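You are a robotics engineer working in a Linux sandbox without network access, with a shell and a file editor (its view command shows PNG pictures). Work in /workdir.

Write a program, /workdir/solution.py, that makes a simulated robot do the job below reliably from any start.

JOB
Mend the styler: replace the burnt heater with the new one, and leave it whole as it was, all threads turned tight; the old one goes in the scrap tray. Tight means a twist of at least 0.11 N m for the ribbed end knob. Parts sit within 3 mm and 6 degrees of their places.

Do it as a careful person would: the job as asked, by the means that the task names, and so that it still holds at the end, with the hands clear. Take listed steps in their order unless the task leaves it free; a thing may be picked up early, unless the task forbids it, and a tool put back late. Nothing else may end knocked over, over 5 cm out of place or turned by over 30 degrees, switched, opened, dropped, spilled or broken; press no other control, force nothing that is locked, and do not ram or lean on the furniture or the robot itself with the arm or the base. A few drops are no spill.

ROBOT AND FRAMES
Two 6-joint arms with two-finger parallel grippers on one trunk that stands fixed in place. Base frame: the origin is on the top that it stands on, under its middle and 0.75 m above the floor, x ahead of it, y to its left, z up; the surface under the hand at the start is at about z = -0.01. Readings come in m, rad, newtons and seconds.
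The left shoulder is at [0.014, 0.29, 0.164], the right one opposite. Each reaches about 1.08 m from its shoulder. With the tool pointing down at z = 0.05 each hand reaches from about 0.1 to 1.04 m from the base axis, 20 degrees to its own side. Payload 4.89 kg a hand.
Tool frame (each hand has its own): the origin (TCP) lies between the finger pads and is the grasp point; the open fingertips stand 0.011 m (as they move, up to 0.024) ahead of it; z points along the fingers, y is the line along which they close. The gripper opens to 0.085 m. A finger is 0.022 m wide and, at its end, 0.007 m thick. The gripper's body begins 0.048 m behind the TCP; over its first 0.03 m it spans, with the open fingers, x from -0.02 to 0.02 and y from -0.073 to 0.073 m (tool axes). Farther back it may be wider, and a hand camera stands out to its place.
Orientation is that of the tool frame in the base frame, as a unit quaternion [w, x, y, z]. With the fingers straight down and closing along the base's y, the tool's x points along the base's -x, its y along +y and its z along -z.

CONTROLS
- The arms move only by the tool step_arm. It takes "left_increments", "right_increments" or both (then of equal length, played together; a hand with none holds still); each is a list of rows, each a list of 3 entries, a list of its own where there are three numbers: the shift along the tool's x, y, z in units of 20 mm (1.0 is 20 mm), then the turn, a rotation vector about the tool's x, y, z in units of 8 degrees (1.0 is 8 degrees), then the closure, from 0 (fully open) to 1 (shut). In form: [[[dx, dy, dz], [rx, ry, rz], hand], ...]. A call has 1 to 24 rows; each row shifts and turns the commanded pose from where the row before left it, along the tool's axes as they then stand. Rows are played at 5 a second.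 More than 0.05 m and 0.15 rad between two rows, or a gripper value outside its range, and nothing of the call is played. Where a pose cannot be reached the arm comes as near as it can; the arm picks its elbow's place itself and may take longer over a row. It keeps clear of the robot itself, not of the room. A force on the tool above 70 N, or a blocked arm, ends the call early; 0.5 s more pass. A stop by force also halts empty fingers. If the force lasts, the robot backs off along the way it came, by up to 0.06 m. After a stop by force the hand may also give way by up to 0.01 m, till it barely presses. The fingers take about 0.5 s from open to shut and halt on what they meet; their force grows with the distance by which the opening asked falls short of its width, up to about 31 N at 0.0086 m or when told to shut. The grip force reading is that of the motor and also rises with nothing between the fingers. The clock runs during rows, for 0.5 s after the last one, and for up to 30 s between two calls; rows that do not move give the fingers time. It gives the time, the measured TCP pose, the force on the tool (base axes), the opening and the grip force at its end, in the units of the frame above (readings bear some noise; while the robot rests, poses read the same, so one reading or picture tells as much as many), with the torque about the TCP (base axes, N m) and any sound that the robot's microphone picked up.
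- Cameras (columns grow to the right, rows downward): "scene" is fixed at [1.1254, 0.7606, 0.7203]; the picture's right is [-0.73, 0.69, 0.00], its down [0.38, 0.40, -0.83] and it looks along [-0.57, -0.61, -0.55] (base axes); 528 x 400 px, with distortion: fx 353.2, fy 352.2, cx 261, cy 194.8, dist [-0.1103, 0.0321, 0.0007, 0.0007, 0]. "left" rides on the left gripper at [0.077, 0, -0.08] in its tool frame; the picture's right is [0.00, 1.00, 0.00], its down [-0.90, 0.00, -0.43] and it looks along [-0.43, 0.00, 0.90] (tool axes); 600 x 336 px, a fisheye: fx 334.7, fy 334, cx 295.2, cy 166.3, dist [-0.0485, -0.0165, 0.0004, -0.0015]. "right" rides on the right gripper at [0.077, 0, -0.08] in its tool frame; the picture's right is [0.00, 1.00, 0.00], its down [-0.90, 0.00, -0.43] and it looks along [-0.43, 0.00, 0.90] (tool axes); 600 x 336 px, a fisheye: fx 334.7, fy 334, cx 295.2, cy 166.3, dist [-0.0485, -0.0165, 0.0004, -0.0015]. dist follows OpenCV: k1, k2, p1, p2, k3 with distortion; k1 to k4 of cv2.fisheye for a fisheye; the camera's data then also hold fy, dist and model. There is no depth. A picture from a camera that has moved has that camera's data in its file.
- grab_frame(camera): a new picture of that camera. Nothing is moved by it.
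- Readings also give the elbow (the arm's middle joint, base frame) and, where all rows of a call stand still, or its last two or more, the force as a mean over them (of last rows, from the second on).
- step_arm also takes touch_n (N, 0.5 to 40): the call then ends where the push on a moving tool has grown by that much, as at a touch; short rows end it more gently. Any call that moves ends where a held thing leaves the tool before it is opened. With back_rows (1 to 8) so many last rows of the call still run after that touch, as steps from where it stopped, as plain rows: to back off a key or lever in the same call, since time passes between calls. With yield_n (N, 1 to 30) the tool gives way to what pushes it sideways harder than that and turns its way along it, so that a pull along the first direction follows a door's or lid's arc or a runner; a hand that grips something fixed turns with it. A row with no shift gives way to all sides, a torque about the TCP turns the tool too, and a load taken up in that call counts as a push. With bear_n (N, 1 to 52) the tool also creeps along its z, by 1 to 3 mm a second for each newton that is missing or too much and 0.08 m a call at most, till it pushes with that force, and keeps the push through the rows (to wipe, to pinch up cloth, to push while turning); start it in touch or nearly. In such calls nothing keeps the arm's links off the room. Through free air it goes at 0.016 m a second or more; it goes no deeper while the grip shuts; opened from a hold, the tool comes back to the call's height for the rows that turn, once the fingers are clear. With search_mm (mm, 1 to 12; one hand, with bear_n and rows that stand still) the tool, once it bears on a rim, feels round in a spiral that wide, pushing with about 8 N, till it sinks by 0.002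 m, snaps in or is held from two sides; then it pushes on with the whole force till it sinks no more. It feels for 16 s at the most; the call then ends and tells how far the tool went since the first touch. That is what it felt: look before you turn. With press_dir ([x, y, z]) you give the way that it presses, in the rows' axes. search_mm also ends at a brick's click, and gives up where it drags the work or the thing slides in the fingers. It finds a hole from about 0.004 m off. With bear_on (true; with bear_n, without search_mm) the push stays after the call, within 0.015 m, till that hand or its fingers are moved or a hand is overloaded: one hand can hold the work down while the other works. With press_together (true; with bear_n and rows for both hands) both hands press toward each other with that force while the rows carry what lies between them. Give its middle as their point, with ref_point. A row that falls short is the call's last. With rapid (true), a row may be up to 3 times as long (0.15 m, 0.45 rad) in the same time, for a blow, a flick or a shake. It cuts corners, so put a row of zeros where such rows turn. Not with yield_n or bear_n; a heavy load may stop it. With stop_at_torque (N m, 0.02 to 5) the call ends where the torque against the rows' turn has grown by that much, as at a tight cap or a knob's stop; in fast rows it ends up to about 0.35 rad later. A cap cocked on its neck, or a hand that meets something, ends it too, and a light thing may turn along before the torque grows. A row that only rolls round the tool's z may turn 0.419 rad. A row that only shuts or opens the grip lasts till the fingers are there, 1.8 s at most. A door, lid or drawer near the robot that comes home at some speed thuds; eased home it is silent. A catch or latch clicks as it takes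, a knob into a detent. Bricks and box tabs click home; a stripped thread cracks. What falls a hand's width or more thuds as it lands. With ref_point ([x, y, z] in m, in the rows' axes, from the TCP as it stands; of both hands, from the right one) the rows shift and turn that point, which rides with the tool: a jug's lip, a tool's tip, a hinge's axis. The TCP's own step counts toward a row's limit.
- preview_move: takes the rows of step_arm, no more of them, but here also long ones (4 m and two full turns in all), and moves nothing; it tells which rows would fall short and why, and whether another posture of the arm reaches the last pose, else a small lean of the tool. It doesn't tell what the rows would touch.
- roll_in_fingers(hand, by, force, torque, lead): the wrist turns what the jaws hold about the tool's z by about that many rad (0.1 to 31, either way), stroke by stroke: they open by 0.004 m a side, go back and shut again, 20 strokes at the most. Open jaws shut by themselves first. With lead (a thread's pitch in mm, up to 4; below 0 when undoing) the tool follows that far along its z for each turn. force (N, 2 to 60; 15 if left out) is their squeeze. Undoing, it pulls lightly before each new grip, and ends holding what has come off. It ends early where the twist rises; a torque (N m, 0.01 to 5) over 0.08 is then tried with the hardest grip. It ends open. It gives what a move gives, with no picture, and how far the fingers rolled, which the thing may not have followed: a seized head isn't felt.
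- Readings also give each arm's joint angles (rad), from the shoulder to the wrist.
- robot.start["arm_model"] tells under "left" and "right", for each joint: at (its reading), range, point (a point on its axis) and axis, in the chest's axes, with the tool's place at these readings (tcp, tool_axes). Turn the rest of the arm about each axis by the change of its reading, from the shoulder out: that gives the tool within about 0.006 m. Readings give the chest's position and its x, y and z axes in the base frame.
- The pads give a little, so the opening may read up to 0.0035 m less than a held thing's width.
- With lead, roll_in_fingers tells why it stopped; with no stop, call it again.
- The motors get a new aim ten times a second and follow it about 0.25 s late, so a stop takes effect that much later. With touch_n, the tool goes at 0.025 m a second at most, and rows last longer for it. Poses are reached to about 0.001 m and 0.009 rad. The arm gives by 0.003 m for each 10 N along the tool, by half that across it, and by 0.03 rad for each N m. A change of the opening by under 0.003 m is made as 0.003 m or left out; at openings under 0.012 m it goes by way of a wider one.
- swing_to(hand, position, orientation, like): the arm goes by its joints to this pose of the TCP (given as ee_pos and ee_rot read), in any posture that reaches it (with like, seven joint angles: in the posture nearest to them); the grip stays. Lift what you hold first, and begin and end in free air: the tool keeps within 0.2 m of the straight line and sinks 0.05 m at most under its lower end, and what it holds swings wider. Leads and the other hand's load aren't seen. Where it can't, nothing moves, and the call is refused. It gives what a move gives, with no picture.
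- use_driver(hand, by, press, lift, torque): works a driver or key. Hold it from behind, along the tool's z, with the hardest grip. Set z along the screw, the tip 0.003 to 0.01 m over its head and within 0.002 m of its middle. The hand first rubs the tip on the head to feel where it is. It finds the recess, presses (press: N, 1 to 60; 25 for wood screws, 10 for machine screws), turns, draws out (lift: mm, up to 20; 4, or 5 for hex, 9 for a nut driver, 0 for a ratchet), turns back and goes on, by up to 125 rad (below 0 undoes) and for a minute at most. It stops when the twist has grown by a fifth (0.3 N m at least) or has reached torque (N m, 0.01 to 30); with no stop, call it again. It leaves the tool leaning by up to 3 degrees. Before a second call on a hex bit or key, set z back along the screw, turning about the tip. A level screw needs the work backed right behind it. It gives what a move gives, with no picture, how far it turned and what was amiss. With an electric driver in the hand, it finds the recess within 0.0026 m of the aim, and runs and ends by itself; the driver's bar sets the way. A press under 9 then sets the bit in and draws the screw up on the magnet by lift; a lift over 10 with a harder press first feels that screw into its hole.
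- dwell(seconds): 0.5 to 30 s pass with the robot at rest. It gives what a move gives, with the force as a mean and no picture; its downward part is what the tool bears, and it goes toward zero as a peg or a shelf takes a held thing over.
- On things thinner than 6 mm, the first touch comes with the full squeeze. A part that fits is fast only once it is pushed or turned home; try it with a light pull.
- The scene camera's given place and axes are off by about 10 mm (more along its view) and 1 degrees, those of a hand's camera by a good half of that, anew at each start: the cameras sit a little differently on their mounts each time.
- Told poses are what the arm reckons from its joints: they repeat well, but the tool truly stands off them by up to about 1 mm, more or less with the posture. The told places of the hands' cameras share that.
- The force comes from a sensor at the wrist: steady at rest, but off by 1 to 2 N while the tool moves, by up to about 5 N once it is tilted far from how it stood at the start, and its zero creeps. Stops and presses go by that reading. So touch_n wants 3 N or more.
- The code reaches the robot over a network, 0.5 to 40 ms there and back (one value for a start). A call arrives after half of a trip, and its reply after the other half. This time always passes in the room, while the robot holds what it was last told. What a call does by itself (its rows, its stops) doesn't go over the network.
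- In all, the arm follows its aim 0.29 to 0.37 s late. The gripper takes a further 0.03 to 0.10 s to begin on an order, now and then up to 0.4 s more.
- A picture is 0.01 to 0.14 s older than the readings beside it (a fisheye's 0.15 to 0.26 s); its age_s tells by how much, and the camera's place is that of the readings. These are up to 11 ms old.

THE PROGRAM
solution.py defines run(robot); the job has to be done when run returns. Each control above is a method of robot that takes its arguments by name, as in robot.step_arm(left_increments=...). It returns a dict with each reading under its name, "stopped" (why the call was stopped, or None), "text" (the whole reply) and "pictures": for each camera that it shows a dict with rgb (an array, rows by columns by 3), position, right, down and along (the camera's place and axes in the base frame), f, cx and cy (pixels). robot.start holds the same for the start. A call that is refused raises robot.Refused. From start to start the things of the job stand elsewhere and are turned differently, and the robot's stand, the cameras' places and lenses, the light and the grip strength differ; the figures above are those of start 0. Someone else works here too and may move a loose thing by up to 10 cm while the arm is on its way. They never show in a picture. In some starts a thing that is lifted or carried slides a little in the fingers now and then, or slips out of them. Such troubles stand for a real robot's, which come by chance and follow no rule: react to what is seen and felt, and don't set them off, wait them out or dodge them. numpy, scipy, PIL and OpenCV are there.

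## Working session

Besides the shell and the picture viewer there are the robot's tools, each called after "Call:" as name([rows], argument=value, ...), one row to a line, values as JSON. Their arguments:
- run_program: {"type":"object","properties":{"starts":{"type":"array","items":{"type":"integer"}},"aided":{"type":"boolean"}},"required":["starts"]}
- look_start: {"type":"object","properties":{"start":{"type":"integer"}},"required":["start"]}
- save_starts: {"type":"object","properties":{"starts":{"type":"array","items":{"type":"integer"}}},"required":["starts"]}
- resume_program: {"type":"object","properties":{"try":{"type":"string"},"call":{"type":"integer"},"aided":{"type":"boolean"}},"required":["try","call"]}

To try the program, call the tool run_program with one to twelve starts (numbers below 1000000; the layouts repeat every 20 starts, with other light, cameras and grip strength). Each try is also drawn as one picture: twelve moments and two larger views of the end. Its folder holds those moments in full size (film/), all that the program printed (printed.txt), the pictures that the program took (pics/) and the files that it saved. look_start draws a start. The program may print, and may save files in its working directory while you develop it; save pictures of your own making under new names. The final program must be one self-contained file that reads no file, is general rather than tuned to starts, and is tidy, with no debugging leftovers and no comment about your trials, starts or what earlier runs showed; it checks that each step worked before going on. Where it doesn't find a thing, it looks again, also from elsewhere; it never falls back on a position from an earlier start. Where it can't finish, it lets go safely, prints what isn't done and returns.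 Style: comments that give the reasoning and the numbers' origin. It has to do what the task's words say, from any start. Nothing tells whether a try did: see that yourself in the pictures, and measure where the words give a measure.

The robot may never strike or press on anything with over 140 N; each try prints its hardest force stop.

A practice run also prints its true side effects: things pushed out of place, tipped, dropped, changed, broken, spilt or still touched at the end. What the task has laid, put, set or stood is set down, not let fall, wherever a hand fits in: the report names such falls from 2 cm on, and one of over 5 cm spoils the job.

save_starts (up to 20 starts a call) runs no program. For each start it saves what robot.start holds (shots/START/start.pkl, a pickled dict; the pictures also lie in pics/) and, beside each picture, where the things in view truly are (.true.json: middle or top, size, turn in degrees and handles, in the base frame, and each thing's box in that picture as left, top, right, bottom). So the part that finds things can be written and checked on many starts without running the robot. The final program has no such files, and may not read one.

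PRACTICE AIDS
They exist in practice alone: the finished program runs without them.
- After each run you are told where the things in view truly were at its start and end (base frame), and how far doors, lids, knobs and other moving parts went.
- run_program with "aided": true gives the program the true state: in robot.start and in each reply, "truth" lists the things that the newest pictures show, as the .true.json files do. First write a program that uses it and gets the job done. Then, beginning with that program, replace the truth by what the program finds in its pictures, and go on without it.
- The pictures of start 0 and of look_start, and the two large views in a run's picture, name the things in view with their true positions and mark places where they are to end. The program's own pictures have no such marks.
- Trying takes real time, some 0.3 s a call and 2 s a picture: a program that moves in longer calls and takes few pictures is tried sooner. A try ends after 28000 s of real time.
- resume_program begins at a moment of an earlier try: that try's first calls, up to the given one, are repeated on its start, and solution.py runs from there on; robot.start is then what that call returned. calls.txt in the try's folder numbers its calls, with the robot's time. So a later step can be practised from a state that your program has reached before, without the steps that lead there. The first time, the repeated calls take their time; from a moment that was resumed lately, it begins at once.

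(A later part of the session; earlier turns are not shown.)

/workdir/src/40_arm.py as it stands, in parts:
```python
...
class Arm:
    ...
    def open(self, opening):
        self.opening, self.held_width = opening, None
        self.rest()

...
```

View /tmp/s201.png

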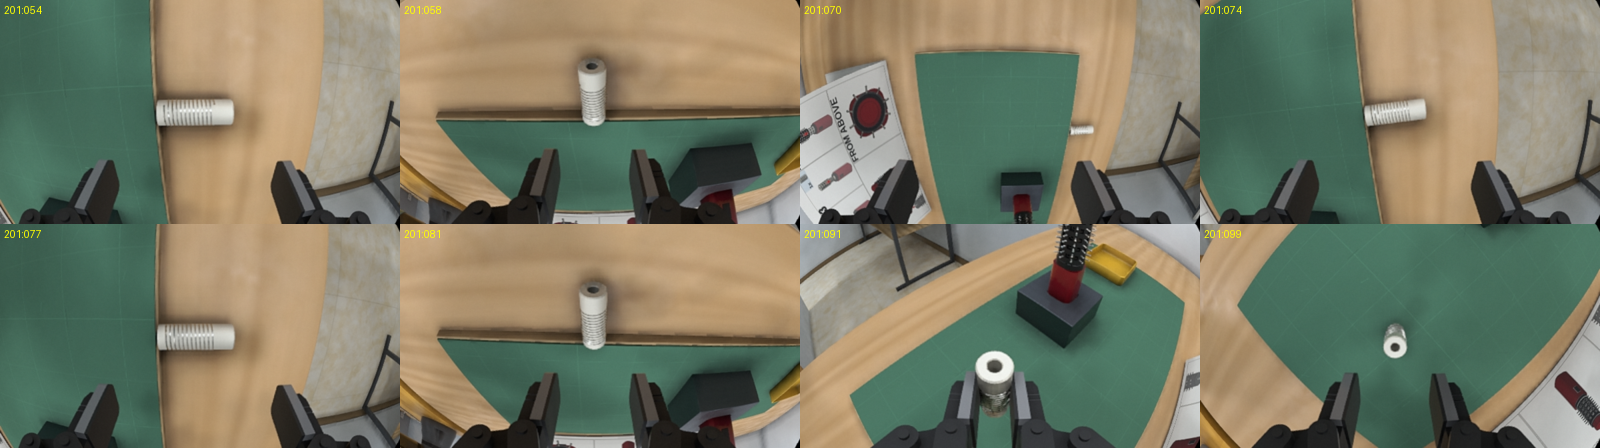

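View /tmp/s206.png

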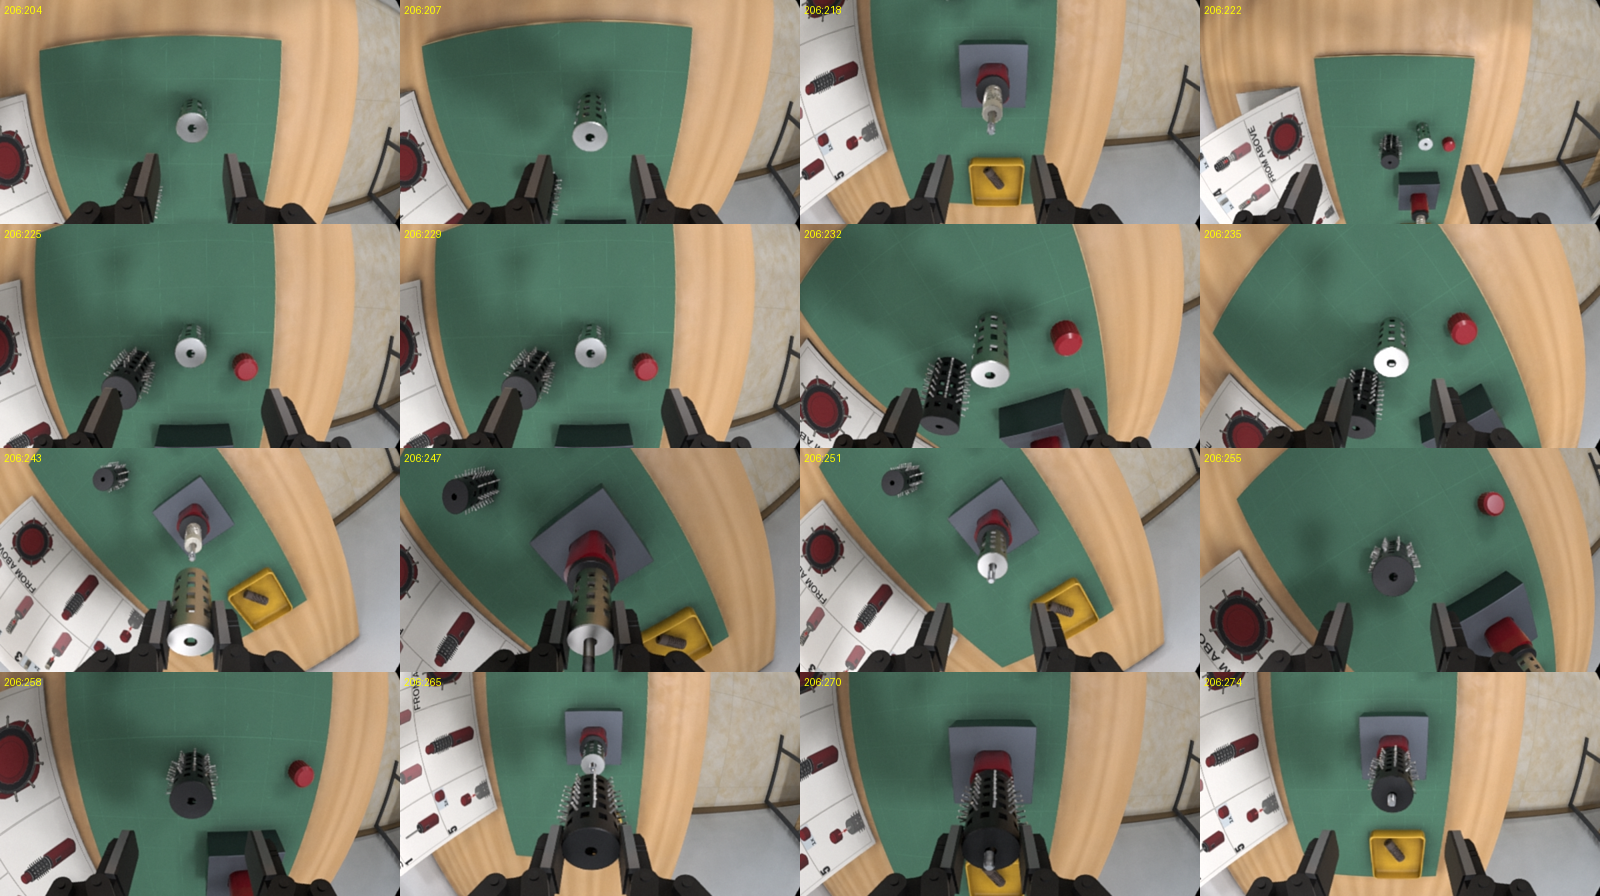

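Call:
run_program(starts=[212,213,214,215,216,217,218,219,221,224,246,283], aided=false)

```text
start 212: the program ran to its end; ended at 434 s after 284 calls; force stops 0; side effects: none; picture: runs/023_start212/film.png
truly, at the start (base frame, m): new heater middle [0.535, 0.075, 0.028], turned 9.0 degrees; bristle barrel middle [0.747, -0.005, 0.138], turned 180.0 degrees; ribbed end knob middle [0.747, -0.005, 0.184], turned 180.0 degrees; scrap tray top [0.972, 0.0, 0.006], turned 180.0 degrees
truly, at the end (base frame, m): new heater middle [0.747, -0.005, 0.129], turned 4.0 degrees; bristle barrel middle [0.747, -0.005, 0.138], turned 179.0 degrees; ribbed end knob middle [0.747, -0.005, 0.184], turned 93.0 degrees; burnt heater middle [0.956, -0.006, 0.015], turned -52.0 degrees; scrap tray top [0.972, 0.0, 0.006], turned 180.0 degrees; styler handle middle [0.747, -0.005, 0.096], turned 179.0 degrees; green work board middle [0.747, -0.06, 0.019], turned 180.0 degrees
The styler is mended.

start 213: the program ran to its end; ended at 462 s after 286 calls; force stops 0; side effects: none; picture: runs/023_start213/film.png
truly, at the start (base frame, m): new heater middle [0.696, -0.092, 0.028], turned -81.0 degrees; bristle barrel middle [0.747, -0.005, 0.138], turned -180.0 degrees; ribbed end knob middle [0.747, -0.005, 0.184], turned -180.0 degrees; scrap tray top [0.972, 0.0, 0.006], turned -180.0 degrees
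truly, at the end (base frame, m): new heater middle [0.747, -0.005, 0.129], turned 175.0 degrees; bristle barrel middle [0.747, -0.005, 0.138], turned -179.0 degrees; ribbed end knob middle [0.747, -0.005, 0.184], turned 98.0 degrees; burnt heater middle [0.959, -0.01, 0.015], turned -59.0 degrees; scrap tray top [0.972, 0.0, 0.006], turned 180.0 degrees; styler handle middle [0.747, -0.005, 0.096], turned 179.0 degrees; green work board middle [0.747, -0.06, 0.019], turned 180.0 degrees
The styler is mended.

start 214: the program ran to its end; ended at 514 s after 334 calls; force stops 0; side effects: none; picture: runs/023_start214/film.png
truly, at the start (base frame, m): new heater middle [0.58, -0.054, 0.028], turned 117.0 degrees; bristle barrel middle [0.747, -0.005, 0.138], turned 180.0 degrees; ribbed end knob middle [0.747, -0.005, 0.184], turned 180.0 degrees; scrap tray top [0.972, 0.0, 0.006], turned 180.0 degrees; styler leaflet middle [0.72, -0.329, 0.123], turned -179.0 degrees; styler handle middle [0.747, -0.005, 0.096], turned 180.0 degrees
truly, at the end (base frame, m): new heater middle [0.747, -0.005, 0.129], turned 112.0 degrees; bristle barrel middle [0.747, -0.005, 0.138], turned -179.0 degrees; ribbed end knob middle [0.747, -0.005, 0.184], turned 87.0 degrees; burnt heater middle [0.958, -0.007, 0.015], turned -55.0 degrees; scrap tray top [0.972, 0.0, 0.006], turned 180.0 degrees; styler handle middle [0.747, -0.005, 0.096], turned 179.0 degrees; green work board middle [0.747, -0.06, 0.019], turned 180.0 degrees; styler leaflet middle [0.72, -0.329, 0.123], turned -179.0 degrees
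Trying again: the part has left the fingers.
The styler is mended.

start 215: the program ran to its end; ended at 439 s after 287 calls; force stops 0; side effects: none; picture: runs/023_start215/film.png
truly, at the start (base frame, m): new heater middle [0.793, -0.078, 0.028], turned -17.0 degrees; bristle barrel middle [0.747, -0.005, 0.138], turned 180.0 degrees; ribbed end knob middle [0.747, -0.005, 0.184], turned 180.0 degrees; scrap tray top [0.972, 0.0, 0.006], turned 180.0 degrees
truly, at the end (base frame, m): new heater middle [0.747, -0.004, 0.129], turned -100.0 degrees; bristle barrel middle [0.747, -0.005, 0.138], turned 179.0 degrees; ribbed end knob middle [0.747, -0.005, 0.184], turned 94.0 degrees; burnt heater middle [0.957, -0.007, 0.015], turned -59.0 degrees; scrap tray top [0.972, 0.0, 0.006], turned 180.0 degrees; styler handle middle [0.747, -0.005, 0.096], turned 179.0 degrees; green work board middle [0.747, -0.06, 0.019], turned 180.0 degrees
The styler is mended.

start 216: the program ran to its end; ended at 421 s after 283 calls; force stops 0; side effects: none; picture: runs/023_start216/film.png
truly, at the start (base frame, m): new heater middle [0.6, -0.029, 0.028], turned 10.0 degrees; bristle barrel middle [0.747, -0.005, 0.138], turned -180.0 degrees; ribbed end knob middle [0.747, -0.005, 0.184], turned -180.0 degrees; scrap tray top [0.972, 0.0, 0.006], turned -180.0 degrees; styler leaflet middle [0.823, -0.37, 0.123], turned -170.0 degrees
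truly, at the end (base frame, m): new heater middle [0.747, -0.005, 0.129], turned 5.0 degrees; bristle barrel middle [0.747, -0.006, 0.138], turned 179.0 degrees; ribbed end knob middle [0.747, -0.005, 0.184], turned 96.0 degrees; burnt heater middle [0.964, -0.014, 0.015], turned -40.0 degrees; scrap tray top [0.972, 0.0, 0.006], turned -180.0 degrees; styler handle middle [0.747, -0.005, 0.096], turned 179.0 degrees; green work board middle [0.747, -0.06, 0.019], turned -180.0 degrees
The styler is mended.

start 217: the program ran to its end; ended at 518 s after 330 calls; force stops 0; side effects: none; picture: runs/023_start217/film.png
truly, at the start (base frame, m): new heater middle [0.631, -0.083, 0.028], turned 174.0 degrees; heat shield middle [0.747, -0.005, 0.133], turned 180.0 degrees; bristle barrel middle [0.747, -0.005, 0.138], turned 180.0 degrees; ribbed end knob middle [0.747, -0.005, 0.184], turned 180.0 degrees; scrap tray top [0.972, 0.0, 0.006], turned 180.0 degrees; styler leaflet middle [0.807, -0.367, 0.123], turned 169.0 degrees
truly, at the end (base frame, m): new heater middle [0.747, -0.005, 0.129], turned 170.0 degrees; bristle barrel middle [0.747, -0.006, 0.138], turned -79.0 degrees; ribbed end knob middle [0.747, -0.005, 0.184], turned 97.0 degrees; burnt heater middle [0.96, -0.01, 0.015], turned -58.0 degrees; scrap tray top [0.972, 0.0, 0.006], turned 180.0 degrees; styler handle middle [0.747, -0.005, 0.096], turned 179.0 degrees; green work board middle [0.747, -0.06, 0.019], turned 180.0 degrees
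Trying again: the part has left the fingers.
The styler is mended.

start 218: the program ran to its end; ended at 454 s after 301 calls; force stops 0; side effects: none; picture: runs/023_start218/film.png
truly, at the start (base frame, m): new heater middle [0.538, -0.049, 0.028], turned 142.0 degrees; bristle barrel middle [0.747, -0.005, 0.138], turned -180.0 degrees; ribbed end knob middle [0.747, -0.005, 0.184], turned -180.0 degrees; scrap tray top [0.972, 0.0, 0.006], turned -180.0 degrees
truly, at the end (base frame, m): new heater middle [0.747, -0.005, 0.129], turned 137.0 degrees; heat shield middle [0.747, -0.004, 0.133], turned 179.0 degrees; bristle barrel middle [0.747, -0.004, 0.138], turned 175.0 degrees; ribbed end knob middle [0.747, -0.005, 0.184], turned 93.0 degrees; burnt heater middle [0.964, -0.017, 0.015], turned -38.0 degrees; scrap tray top [0.972, 0.0, 0.006], turned -180.0 degrees; styler handle middle [0.747, -0.005, 0.096], turned 179.0 degrees; green work board middle [0.747, -0.06, 0.019], turned -180.0 degrees
Trying again: the fingers did not meet the bristle barrel.
The styler is mended.

start 219: the program ran to its end; ended at 490 s after 329 calls; force stops 0; side effects: none; picture: runs/023_start219/film.png
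truly, at the start (base frame, m): new heater middle [0.632, 0.081, 0.028], turned 3.0 degrees; bristle barrel middle [0.747, -0.005, 0.138], turned 180.0 degrees; ribbed end knob middle [0.747, -0.005, 0.184], turned 180.0 degrees; scrap tray top [0.972, 0.0, 0.006], turned 180.0 degrees; styler leaflet middle [0.637, -0.325, 0.123], turned 179.0 degrees
truly, at the end (base frame, m): new heater middle [0.747, -0.005, 0.129], turned -1.0 degrees; bristle barrel middle [0.747, -0.005, 0.138], turned -178.0 degrees; ribbed end knob middle [0.747, -0.005, 0.184], turned 99.0 degrees; burnt heater middle [0.956, -0.009, 0.015], turned -64.0 degrees; scrap tray top [0.972, 0.0, 0.006], turned 180.0 degrees; styler handle middle [0.747, -0.005, 0.096], turned 179.0 degrees; styler leaflet middle [0.637, -0.325, 0.123], turned 179.0 degrees; green work board middle [0.747, -0.06, 0.019], turned 180.0 degrees
Trying again: the part has left the fingers.
The styler is mended.

start 221: the program ran to its end; ended at 594 s after 376 calls; force stops 0; side effects: none; picture: runs/023_start221/film.png
truly, at the start (base frame, m): new heater middle [0.604, 0.117, -0.001], turned 180.0 degrees; heat shield middle [0.747, -0.005, 0.133], turned -180.0 degrees; bristle barrel middle [0.747, -0.005, 0.138], turned -180.0 degrees; ribbed end knob middle [0.747, -0.005, 0.184], turned -180.0 degrees; scrap tray top [0.972, 0.0, 0.006], turned -180.0 degrees
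truly, at the end (base frame, m): new heater middle [0.746, -0.005, 0.129], turned 65.0 degrees; heat shield middle [0.746, -0.004, 0.133], turned 180.0 degrees; bristle barrel middle [0.746, -0.004, 0.138], turned 179.0 degrees; ribbed end knob middle [0.747, -0.005, 0.184], turned -54.0 degrees; burnt heater middle [0.959, -0.011, 0.015], turned -52.0 degrees; scrap tray top [0.972, 0.0, 0.006], turned 180.0 degrees; styler handle middle [0.747, -0.005, 0.096], turned 179.0 degrees; green work board middle [0.747, -0.06, 0.019], turned 180.0 degrees; styler leaflet middle [0.663, -0.355, 0.123], turned -176.0 degrees
Trying again: the part has left the fingers.
Trying again: the part has left the fingers.
The styler is mended.

start 224: the program ran to its end; ended at 449 s after 283 calls; force stops 0; side effects: none; picture: runs/023_start224/film.png
truly, at the start (base frame, m): new heater middle [0.541, -0.153, 0.028], turned -32.0 degrees; heat shield middle [0.747, -0.105, 0.133], turned 180.0 degrees; bristle barrel middle [0.747, -0.105, 0.138], turned -180.0 degrees; ribbed end knob middle [0.747, -0.105, 0.184], turned -180.0 degrees; scrap tray top [0.972, -0.1, 0.006], turned -180.0 degrees; styler handle middle [0.747, -0.105, 0.096], turned -180.0 degrees
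truly, at the end (base frame, m): new heater middle [0.746, -0.105, 0.129], turned -36.0 degrees; heat shield middle [0.747, -0.105, 0.133], turned -179.0 degrees; bristle barrel middle [0.747, -0.105, 0.138], turned -179.0 degrees; ribbed end knob middle [0.747, -0.105, 0.184], turned 100.0 degrees; burnt heater middle [0.961, -0.112, 0.015], turned -38.0 degrees; scrap tray top [0.972, -0.1, 0.006], turned -180.0 degrees; styler handle middle [0.747, -0.105, 0.096], turned 179.0 degrees; green work board middle [0.747, -0.16, 0.019], turned -180.0 degrees; styler leaflet middle [0.728, -0.465, 0.123], turned -176.0 degrees
The styler is mended.

start 246: the program ran to its end; ended at 449 s after 285 calls; force stops 0; side effects: none; picture: runs/023_start246/film.png
truly, at the start (base frame, m): new heater middle [0.771, -0.084, 0.028], turned -149.0 degrees; bristle barrel middle [0.747, -0.005, 0.138], turned 180.0 degrees; ribbed end knob middle [0.747, -0.005, 0.184], turned 180.0 degrees; scrap tray top [0.972, 0.0, 0.006], turned 180.0 degrees; styler leaflet middle [0.711, -0.335, 0.123], turned -177.0 degrees
truly, at the end (base frame, m): bristle barrel middle [0.747, -0.005, 0.138], turned -178.0 degrees; ribbed end knob middle [0.747, -0.005, 0.184], turned 98.0 degrees; burnt heater middle [0.96, -0.007, 0.015], turned -62.0 degrees; scrap tray top [0.972, 0.0, 0.006], turned 180.0 degrees; styler handle middle [0.747, -0.005, 0.096], turned 179.0 degrees; green work board middle [0.747, -0.06, 0.019], turned 180.0 degrees; styler leaflet middle [0.711, -0.335, 0.123], turned -177.0 degrees
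The styler is mended.

start 283: the program ran to its end; ended at 435 s after 285 calls; force stops 0; side effects: none; picture: runs/023_start283/film.png
truly, at the start (base frame, m): new heater middle [0.717, -0.082, 0.028], turned 129.0 degrees; heat shield middle [0.747, -0.005, 0.133], turned 180.0 degrees; bristle barrel middle [0.747, -0.005, 0.138], turned 180.0 degrees; ribbed end knob middle [0.747, -0.005, 0.184], turned 180.0 degrees; scrap tray top [0.972, 0.0, 0.006], turned 180.0 degrees; styler leaflet middle [0.701, -0.362, 0.123], turned -175.0 degrees; styler handle middle [0.747, -0.005, 0.096], turned 180.0 degrees; green work board middle [0.747, -0.06, 0.019], turned 180.0 degrees
truly, at the end (base frame, m): new heater middle [0.747, -0.005, 0.129], turned -166.0 degrees; heat shield middle [0.747, -0.004, 0.133], turned 178.0 degrees; bristle barrel middle [0.747, -0.005, 0.138], turned 177.0 degrees; ribbed end knob middle [0.747, -0.005, 0.184], turned 94.0 degrees; burnt heater middle [0.96, -0.013, 0.015], turned -46.0 degrees; scrap tray top [0.972, 0.0, 0.006], turned 180.0 degrees; styler handle middle [0.747, -0.005, 0.096], turned 179.0 degrees; green work board middle [0.747, -0.06, 0.019], turned 180.0 degrees; styler leaflet middle [0.701, -0.362, 0.123], turned -175.0 degrees
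The styler is mended.
```

```bash
cd /workdir && cat > /tmp/sheet.py <<'E'
import sys, glob, os
from PIL import Image, ImageDraw
def sheet(run, s, first, out, cols=6, W=300, H=168):
    names=sorted(glob.glob(f'runs/{run}_start{s}/pics/*_right.png'))[first:]
    im=Image.new('RGB',(W*cols,H*((len(names)+cols-1)//cols)))
    for k,n in enumerate(names):
        p=Image.open(n).convert('RGB').resize((W,H))
        ImageDraw.Draw(p).text((4,4),f'{s}:{os.path.basename(n)[:3]}',fill=(255,255,0))
        im.paste(p,(W*(k%cols),H*(k//cols)))
    im.save(out)
for s in sys.argv[1:]:
    sheet('023',s,13,f'/tmp/s{s}.png')
E
python /tmp/sheet.py 246 217 221 214 218 219
```

```text
(no output)
```

View /tmp/s246.png

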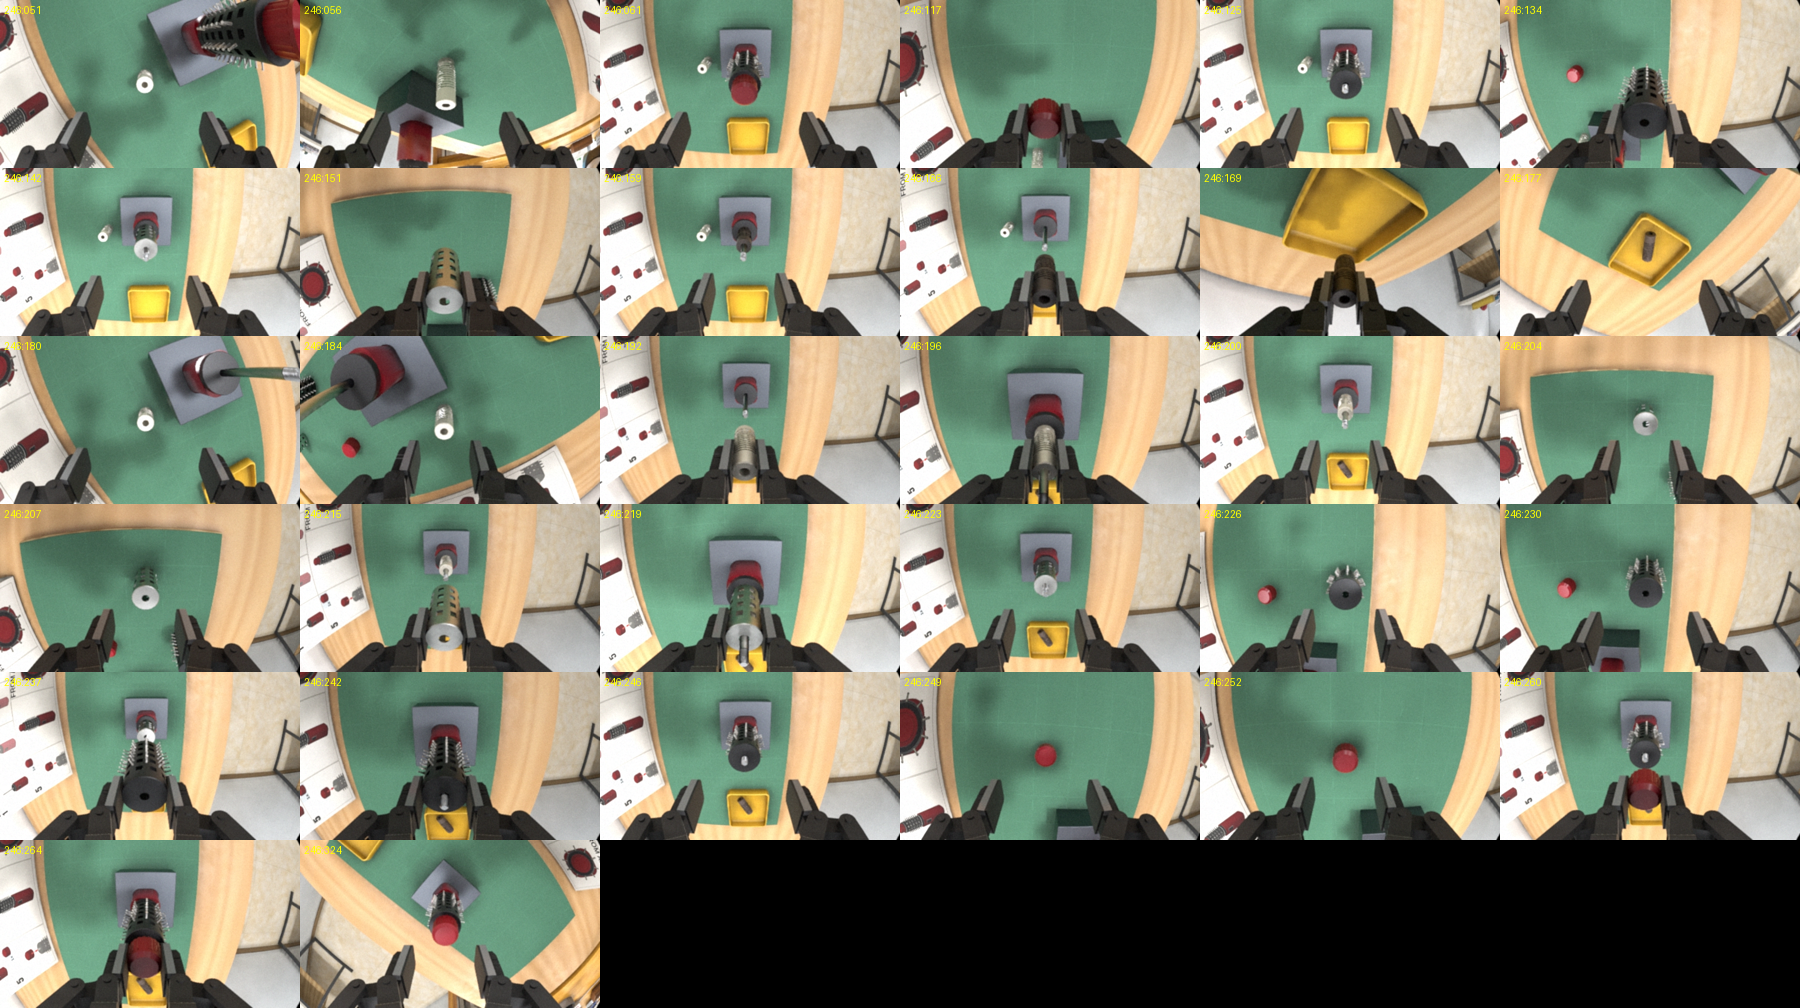

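View /tmp/s217.png

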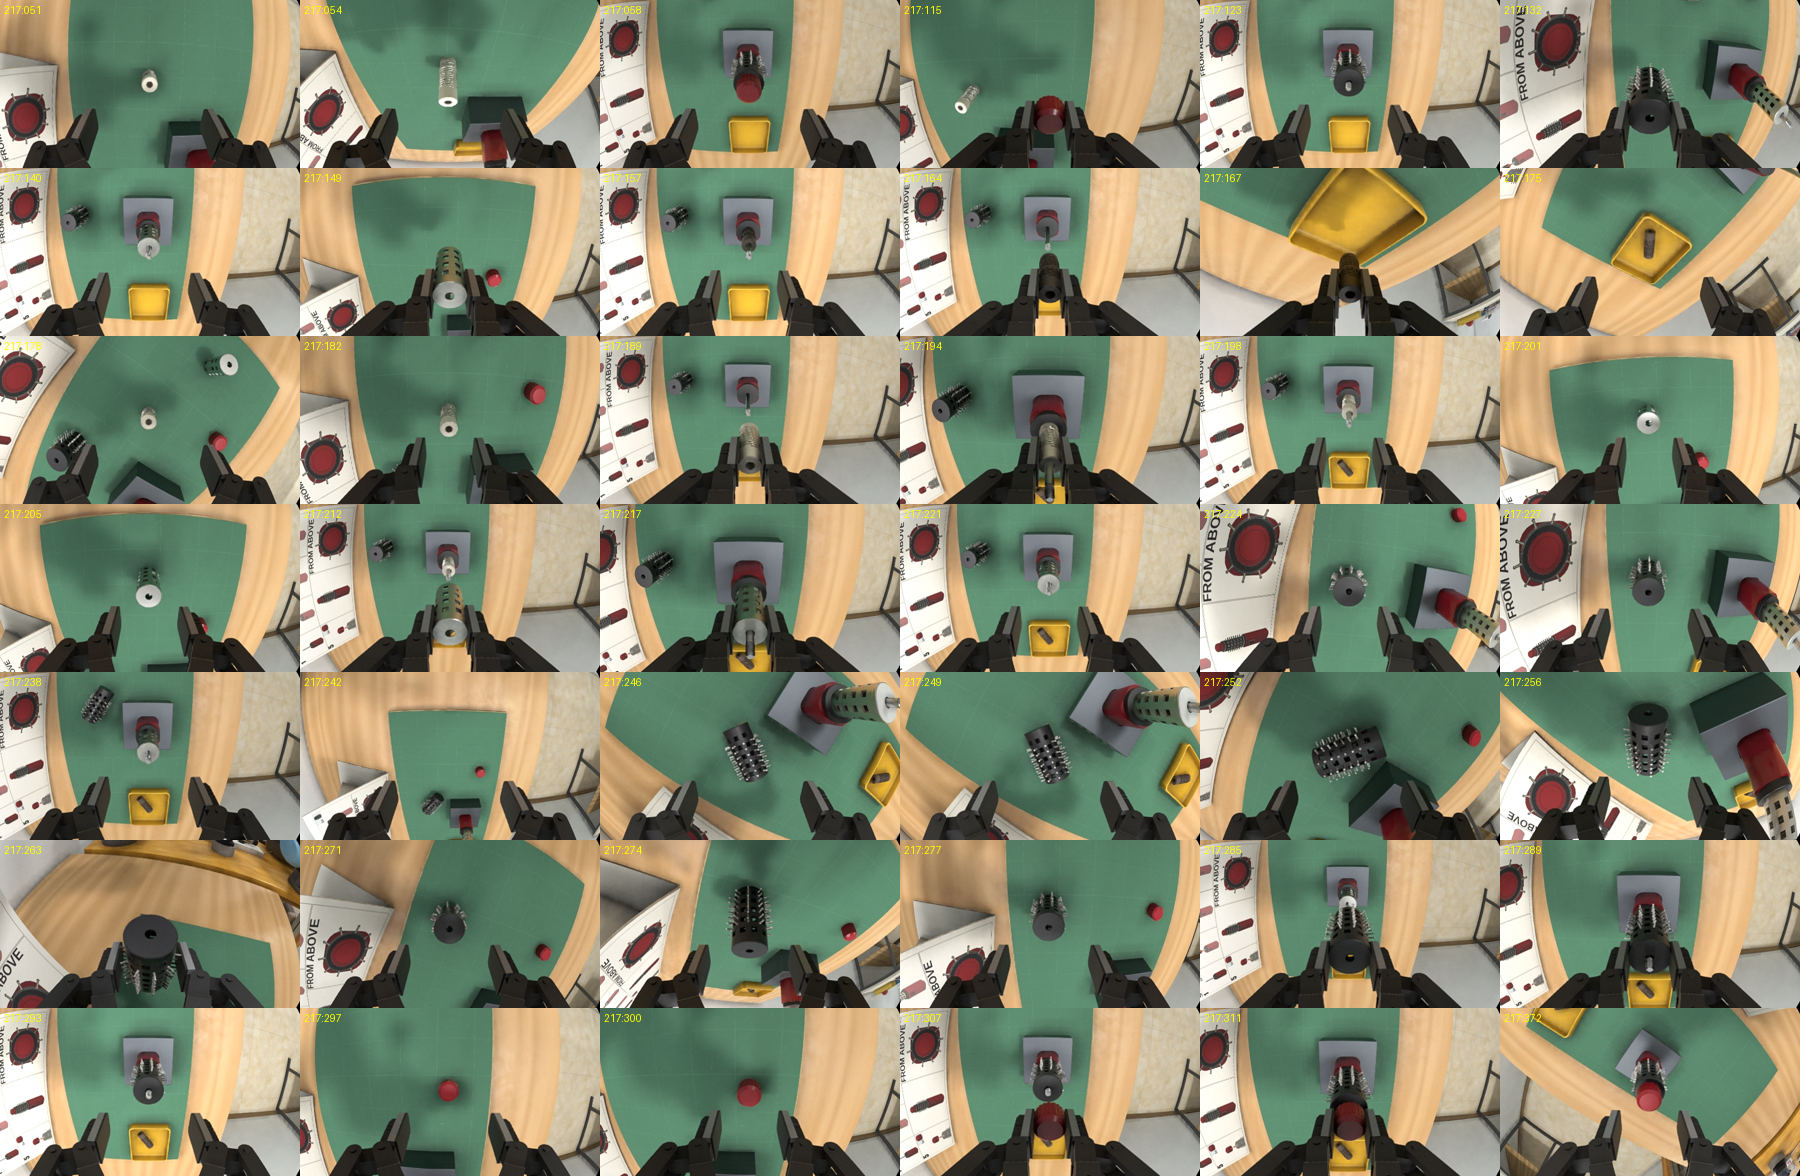

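View /tmp/s221.png

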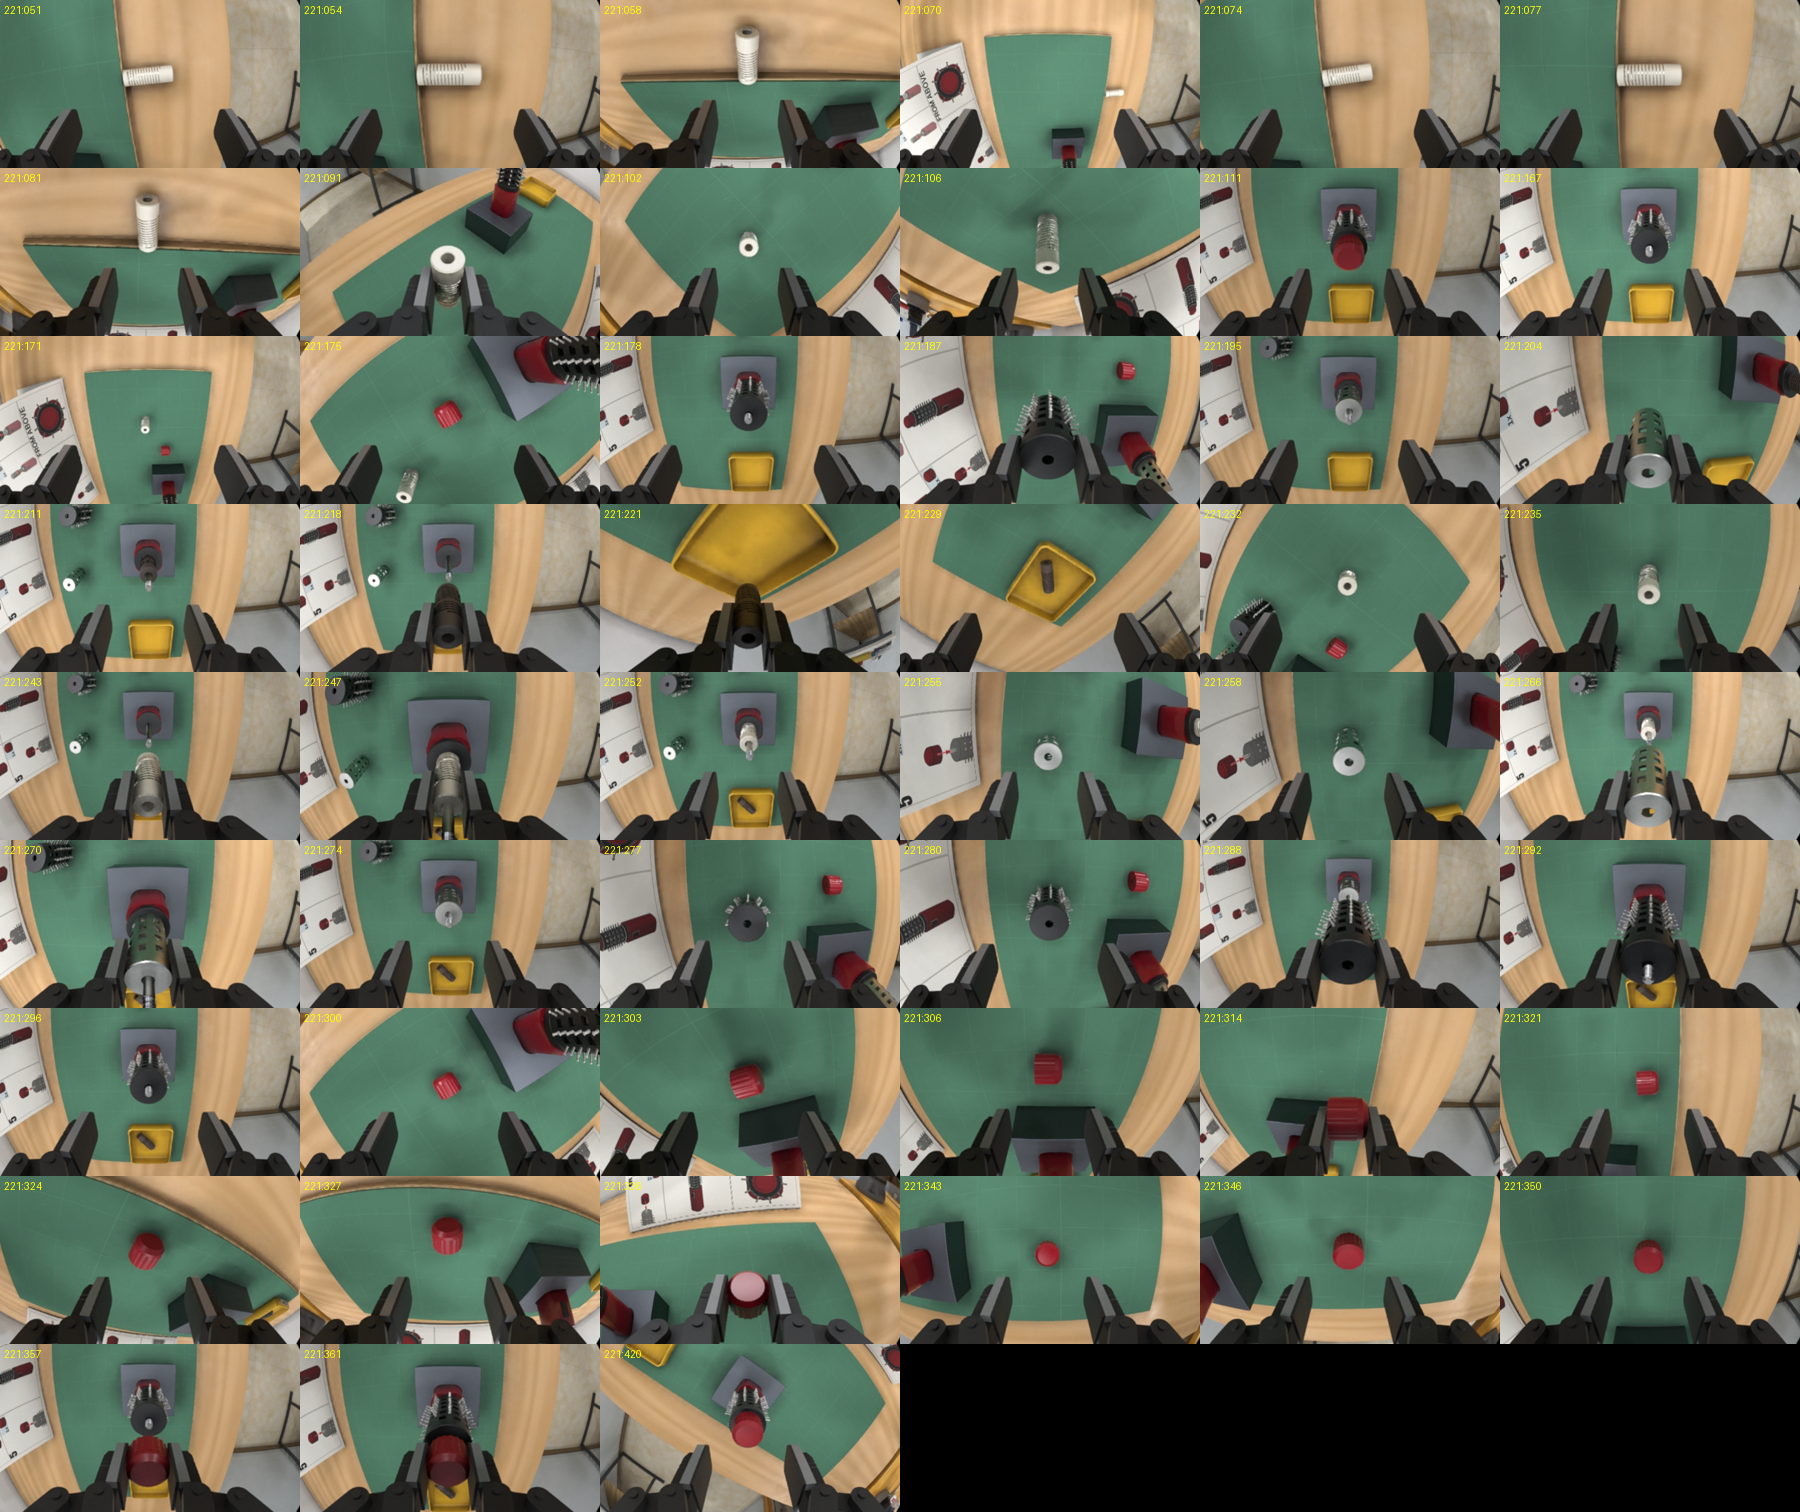

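```bash
cd /workdir && for d in runs/0*_start1 runs/0*_start21 runs/0*_start101 runs/0*_start121 runs/0*_start141 runs/0*_start161 runs/0*_start181; do [ -d $d ] && { echo == $d; grep -n -i "trying again\|left the\|drop" $d/printed.txt | head -5; }; done; echo; sed -n 46,66p runs/023_start221/calls.txt; echo; sed -n 68,80p runs/023_start221/calls.txt; cat dev/devlog.py
```

```text
== runs/009_start1
== runs/011_start1
== runs/012_start1
3:heat shield the part has left the fingers
== runs/013_start1
== runs/014_start1
1:drop bristl [ 0.75 -0.01  0.25]
2:Trying again: slip.
3:drop heat s [0.68 0.01 0.3 ]
4:Trying again: slip.
== runs/015_start1
1:drop heat s [ 0.77 -0.08  0.3 ]
2:Trying again: slip.
== runs/019_start121
== runs/020_start141
3:drop burnt  [ 0.75 -0.01  0.23]
4:Trying again: slip.
== runs/020_start161
3:drop burnt  [ 0.75 -0.01  0.2 ]
4:Trying again: slip.
== runs/020_start181
3:drop burnt  [ 0.75 -0.01  0.2 ]
4:Trying again: slip.

46 60.4 s step_arm
47 61.4 s dwell
48 61.5 s grab_frame
49 63.1 s step_arm
50 66.2 s step_arm
51 67.2 s step_arm
52 68.5 s step_arm
53 69.5 s step_arm
54 71.0 s step_arm
55 72.3 s step_arm
56 76.2 s step_arm
57 77.2 s dwell
58 77.3 s grab_frame
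59 80.5 s step_arm
60 81.6 s dwell
61 81.6 s grab_frame
62 83.7 s step_arm
63 84.7 s dwell
64 84.7 s grab_frame
65 89.5 s step_arm
66 90.6 s dwell

68 92.1 s step_arm
69 95.2 s step_arm
70 96.3 s step_arm
71 97.6 s step_arm
72 103.2 s step_arm
73 104.1 s step_arm
74 105.1 s dwell
75 105.2 s grab_frame
76 106.3 s step_arm
77 108.9 s step_arm
78 111.2 s step_arm
79 113.6 s step_arm
80 114.7 s step_arm


import pickle, time
_T0 = time.time()
_LOG = open('log.txt', 'w')
np.set_printoptions(suppress=True, linewidth=250, precision=4)
_N = [0]
def log(*a):
    print(*[np.round(x, 4) if isinstance(x, (float, np.ndarray)) else x for x in a], file=_LOG, flush=True)
_TRUE = {}
_NAMES = {'end knob': 'ribbed end knob'}
def truth(part, centre):
    t = _TRUE.get(_NAMES.get(part.name, part.name))
    if t: log('      TRUE', part.name, 'err', ((centre - t['centre']) * 1e3).round(1), 'at', t['centre'], 'tilt', t['tilt'], 'yaw', t['yaw'])
class _Spy:
    def __init__(s, robot): s.r = robot; s.start = robot.start; s.Refused = robot.Refused; s.last = None
    def __getattr__(s, n):
        f = getattr(s.r, n)
        def g(**k):
            rep = f(**k)
            if n == 'grab_frame':
                _TRUE.clear()
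                _N[0] += 1
                pic = rep['pictures'][k['camera']]
                pickle.dump((pic, rep.get('truth'), s.last), open(f'w{_N[0]:03d}.pkl', 'wb')); log('   pic', _N[0])
            else: s.last = {a: b for a, b in rep.items() if a != 'pictures'}
            _TRUE.update({t['name']: t for t in rep.get('truth', []) if 'centre' in t})
            return rep
        return g
_look = Arm.look
def _look2(self):
    if self.mount.any(): np.save('mount.npy', self.mount)
    return _look(self)
Arm.look = _look2
_run = run
def run(robot):
    _run(_Spy(robot)); log('END real', time.time() - _T0)
```

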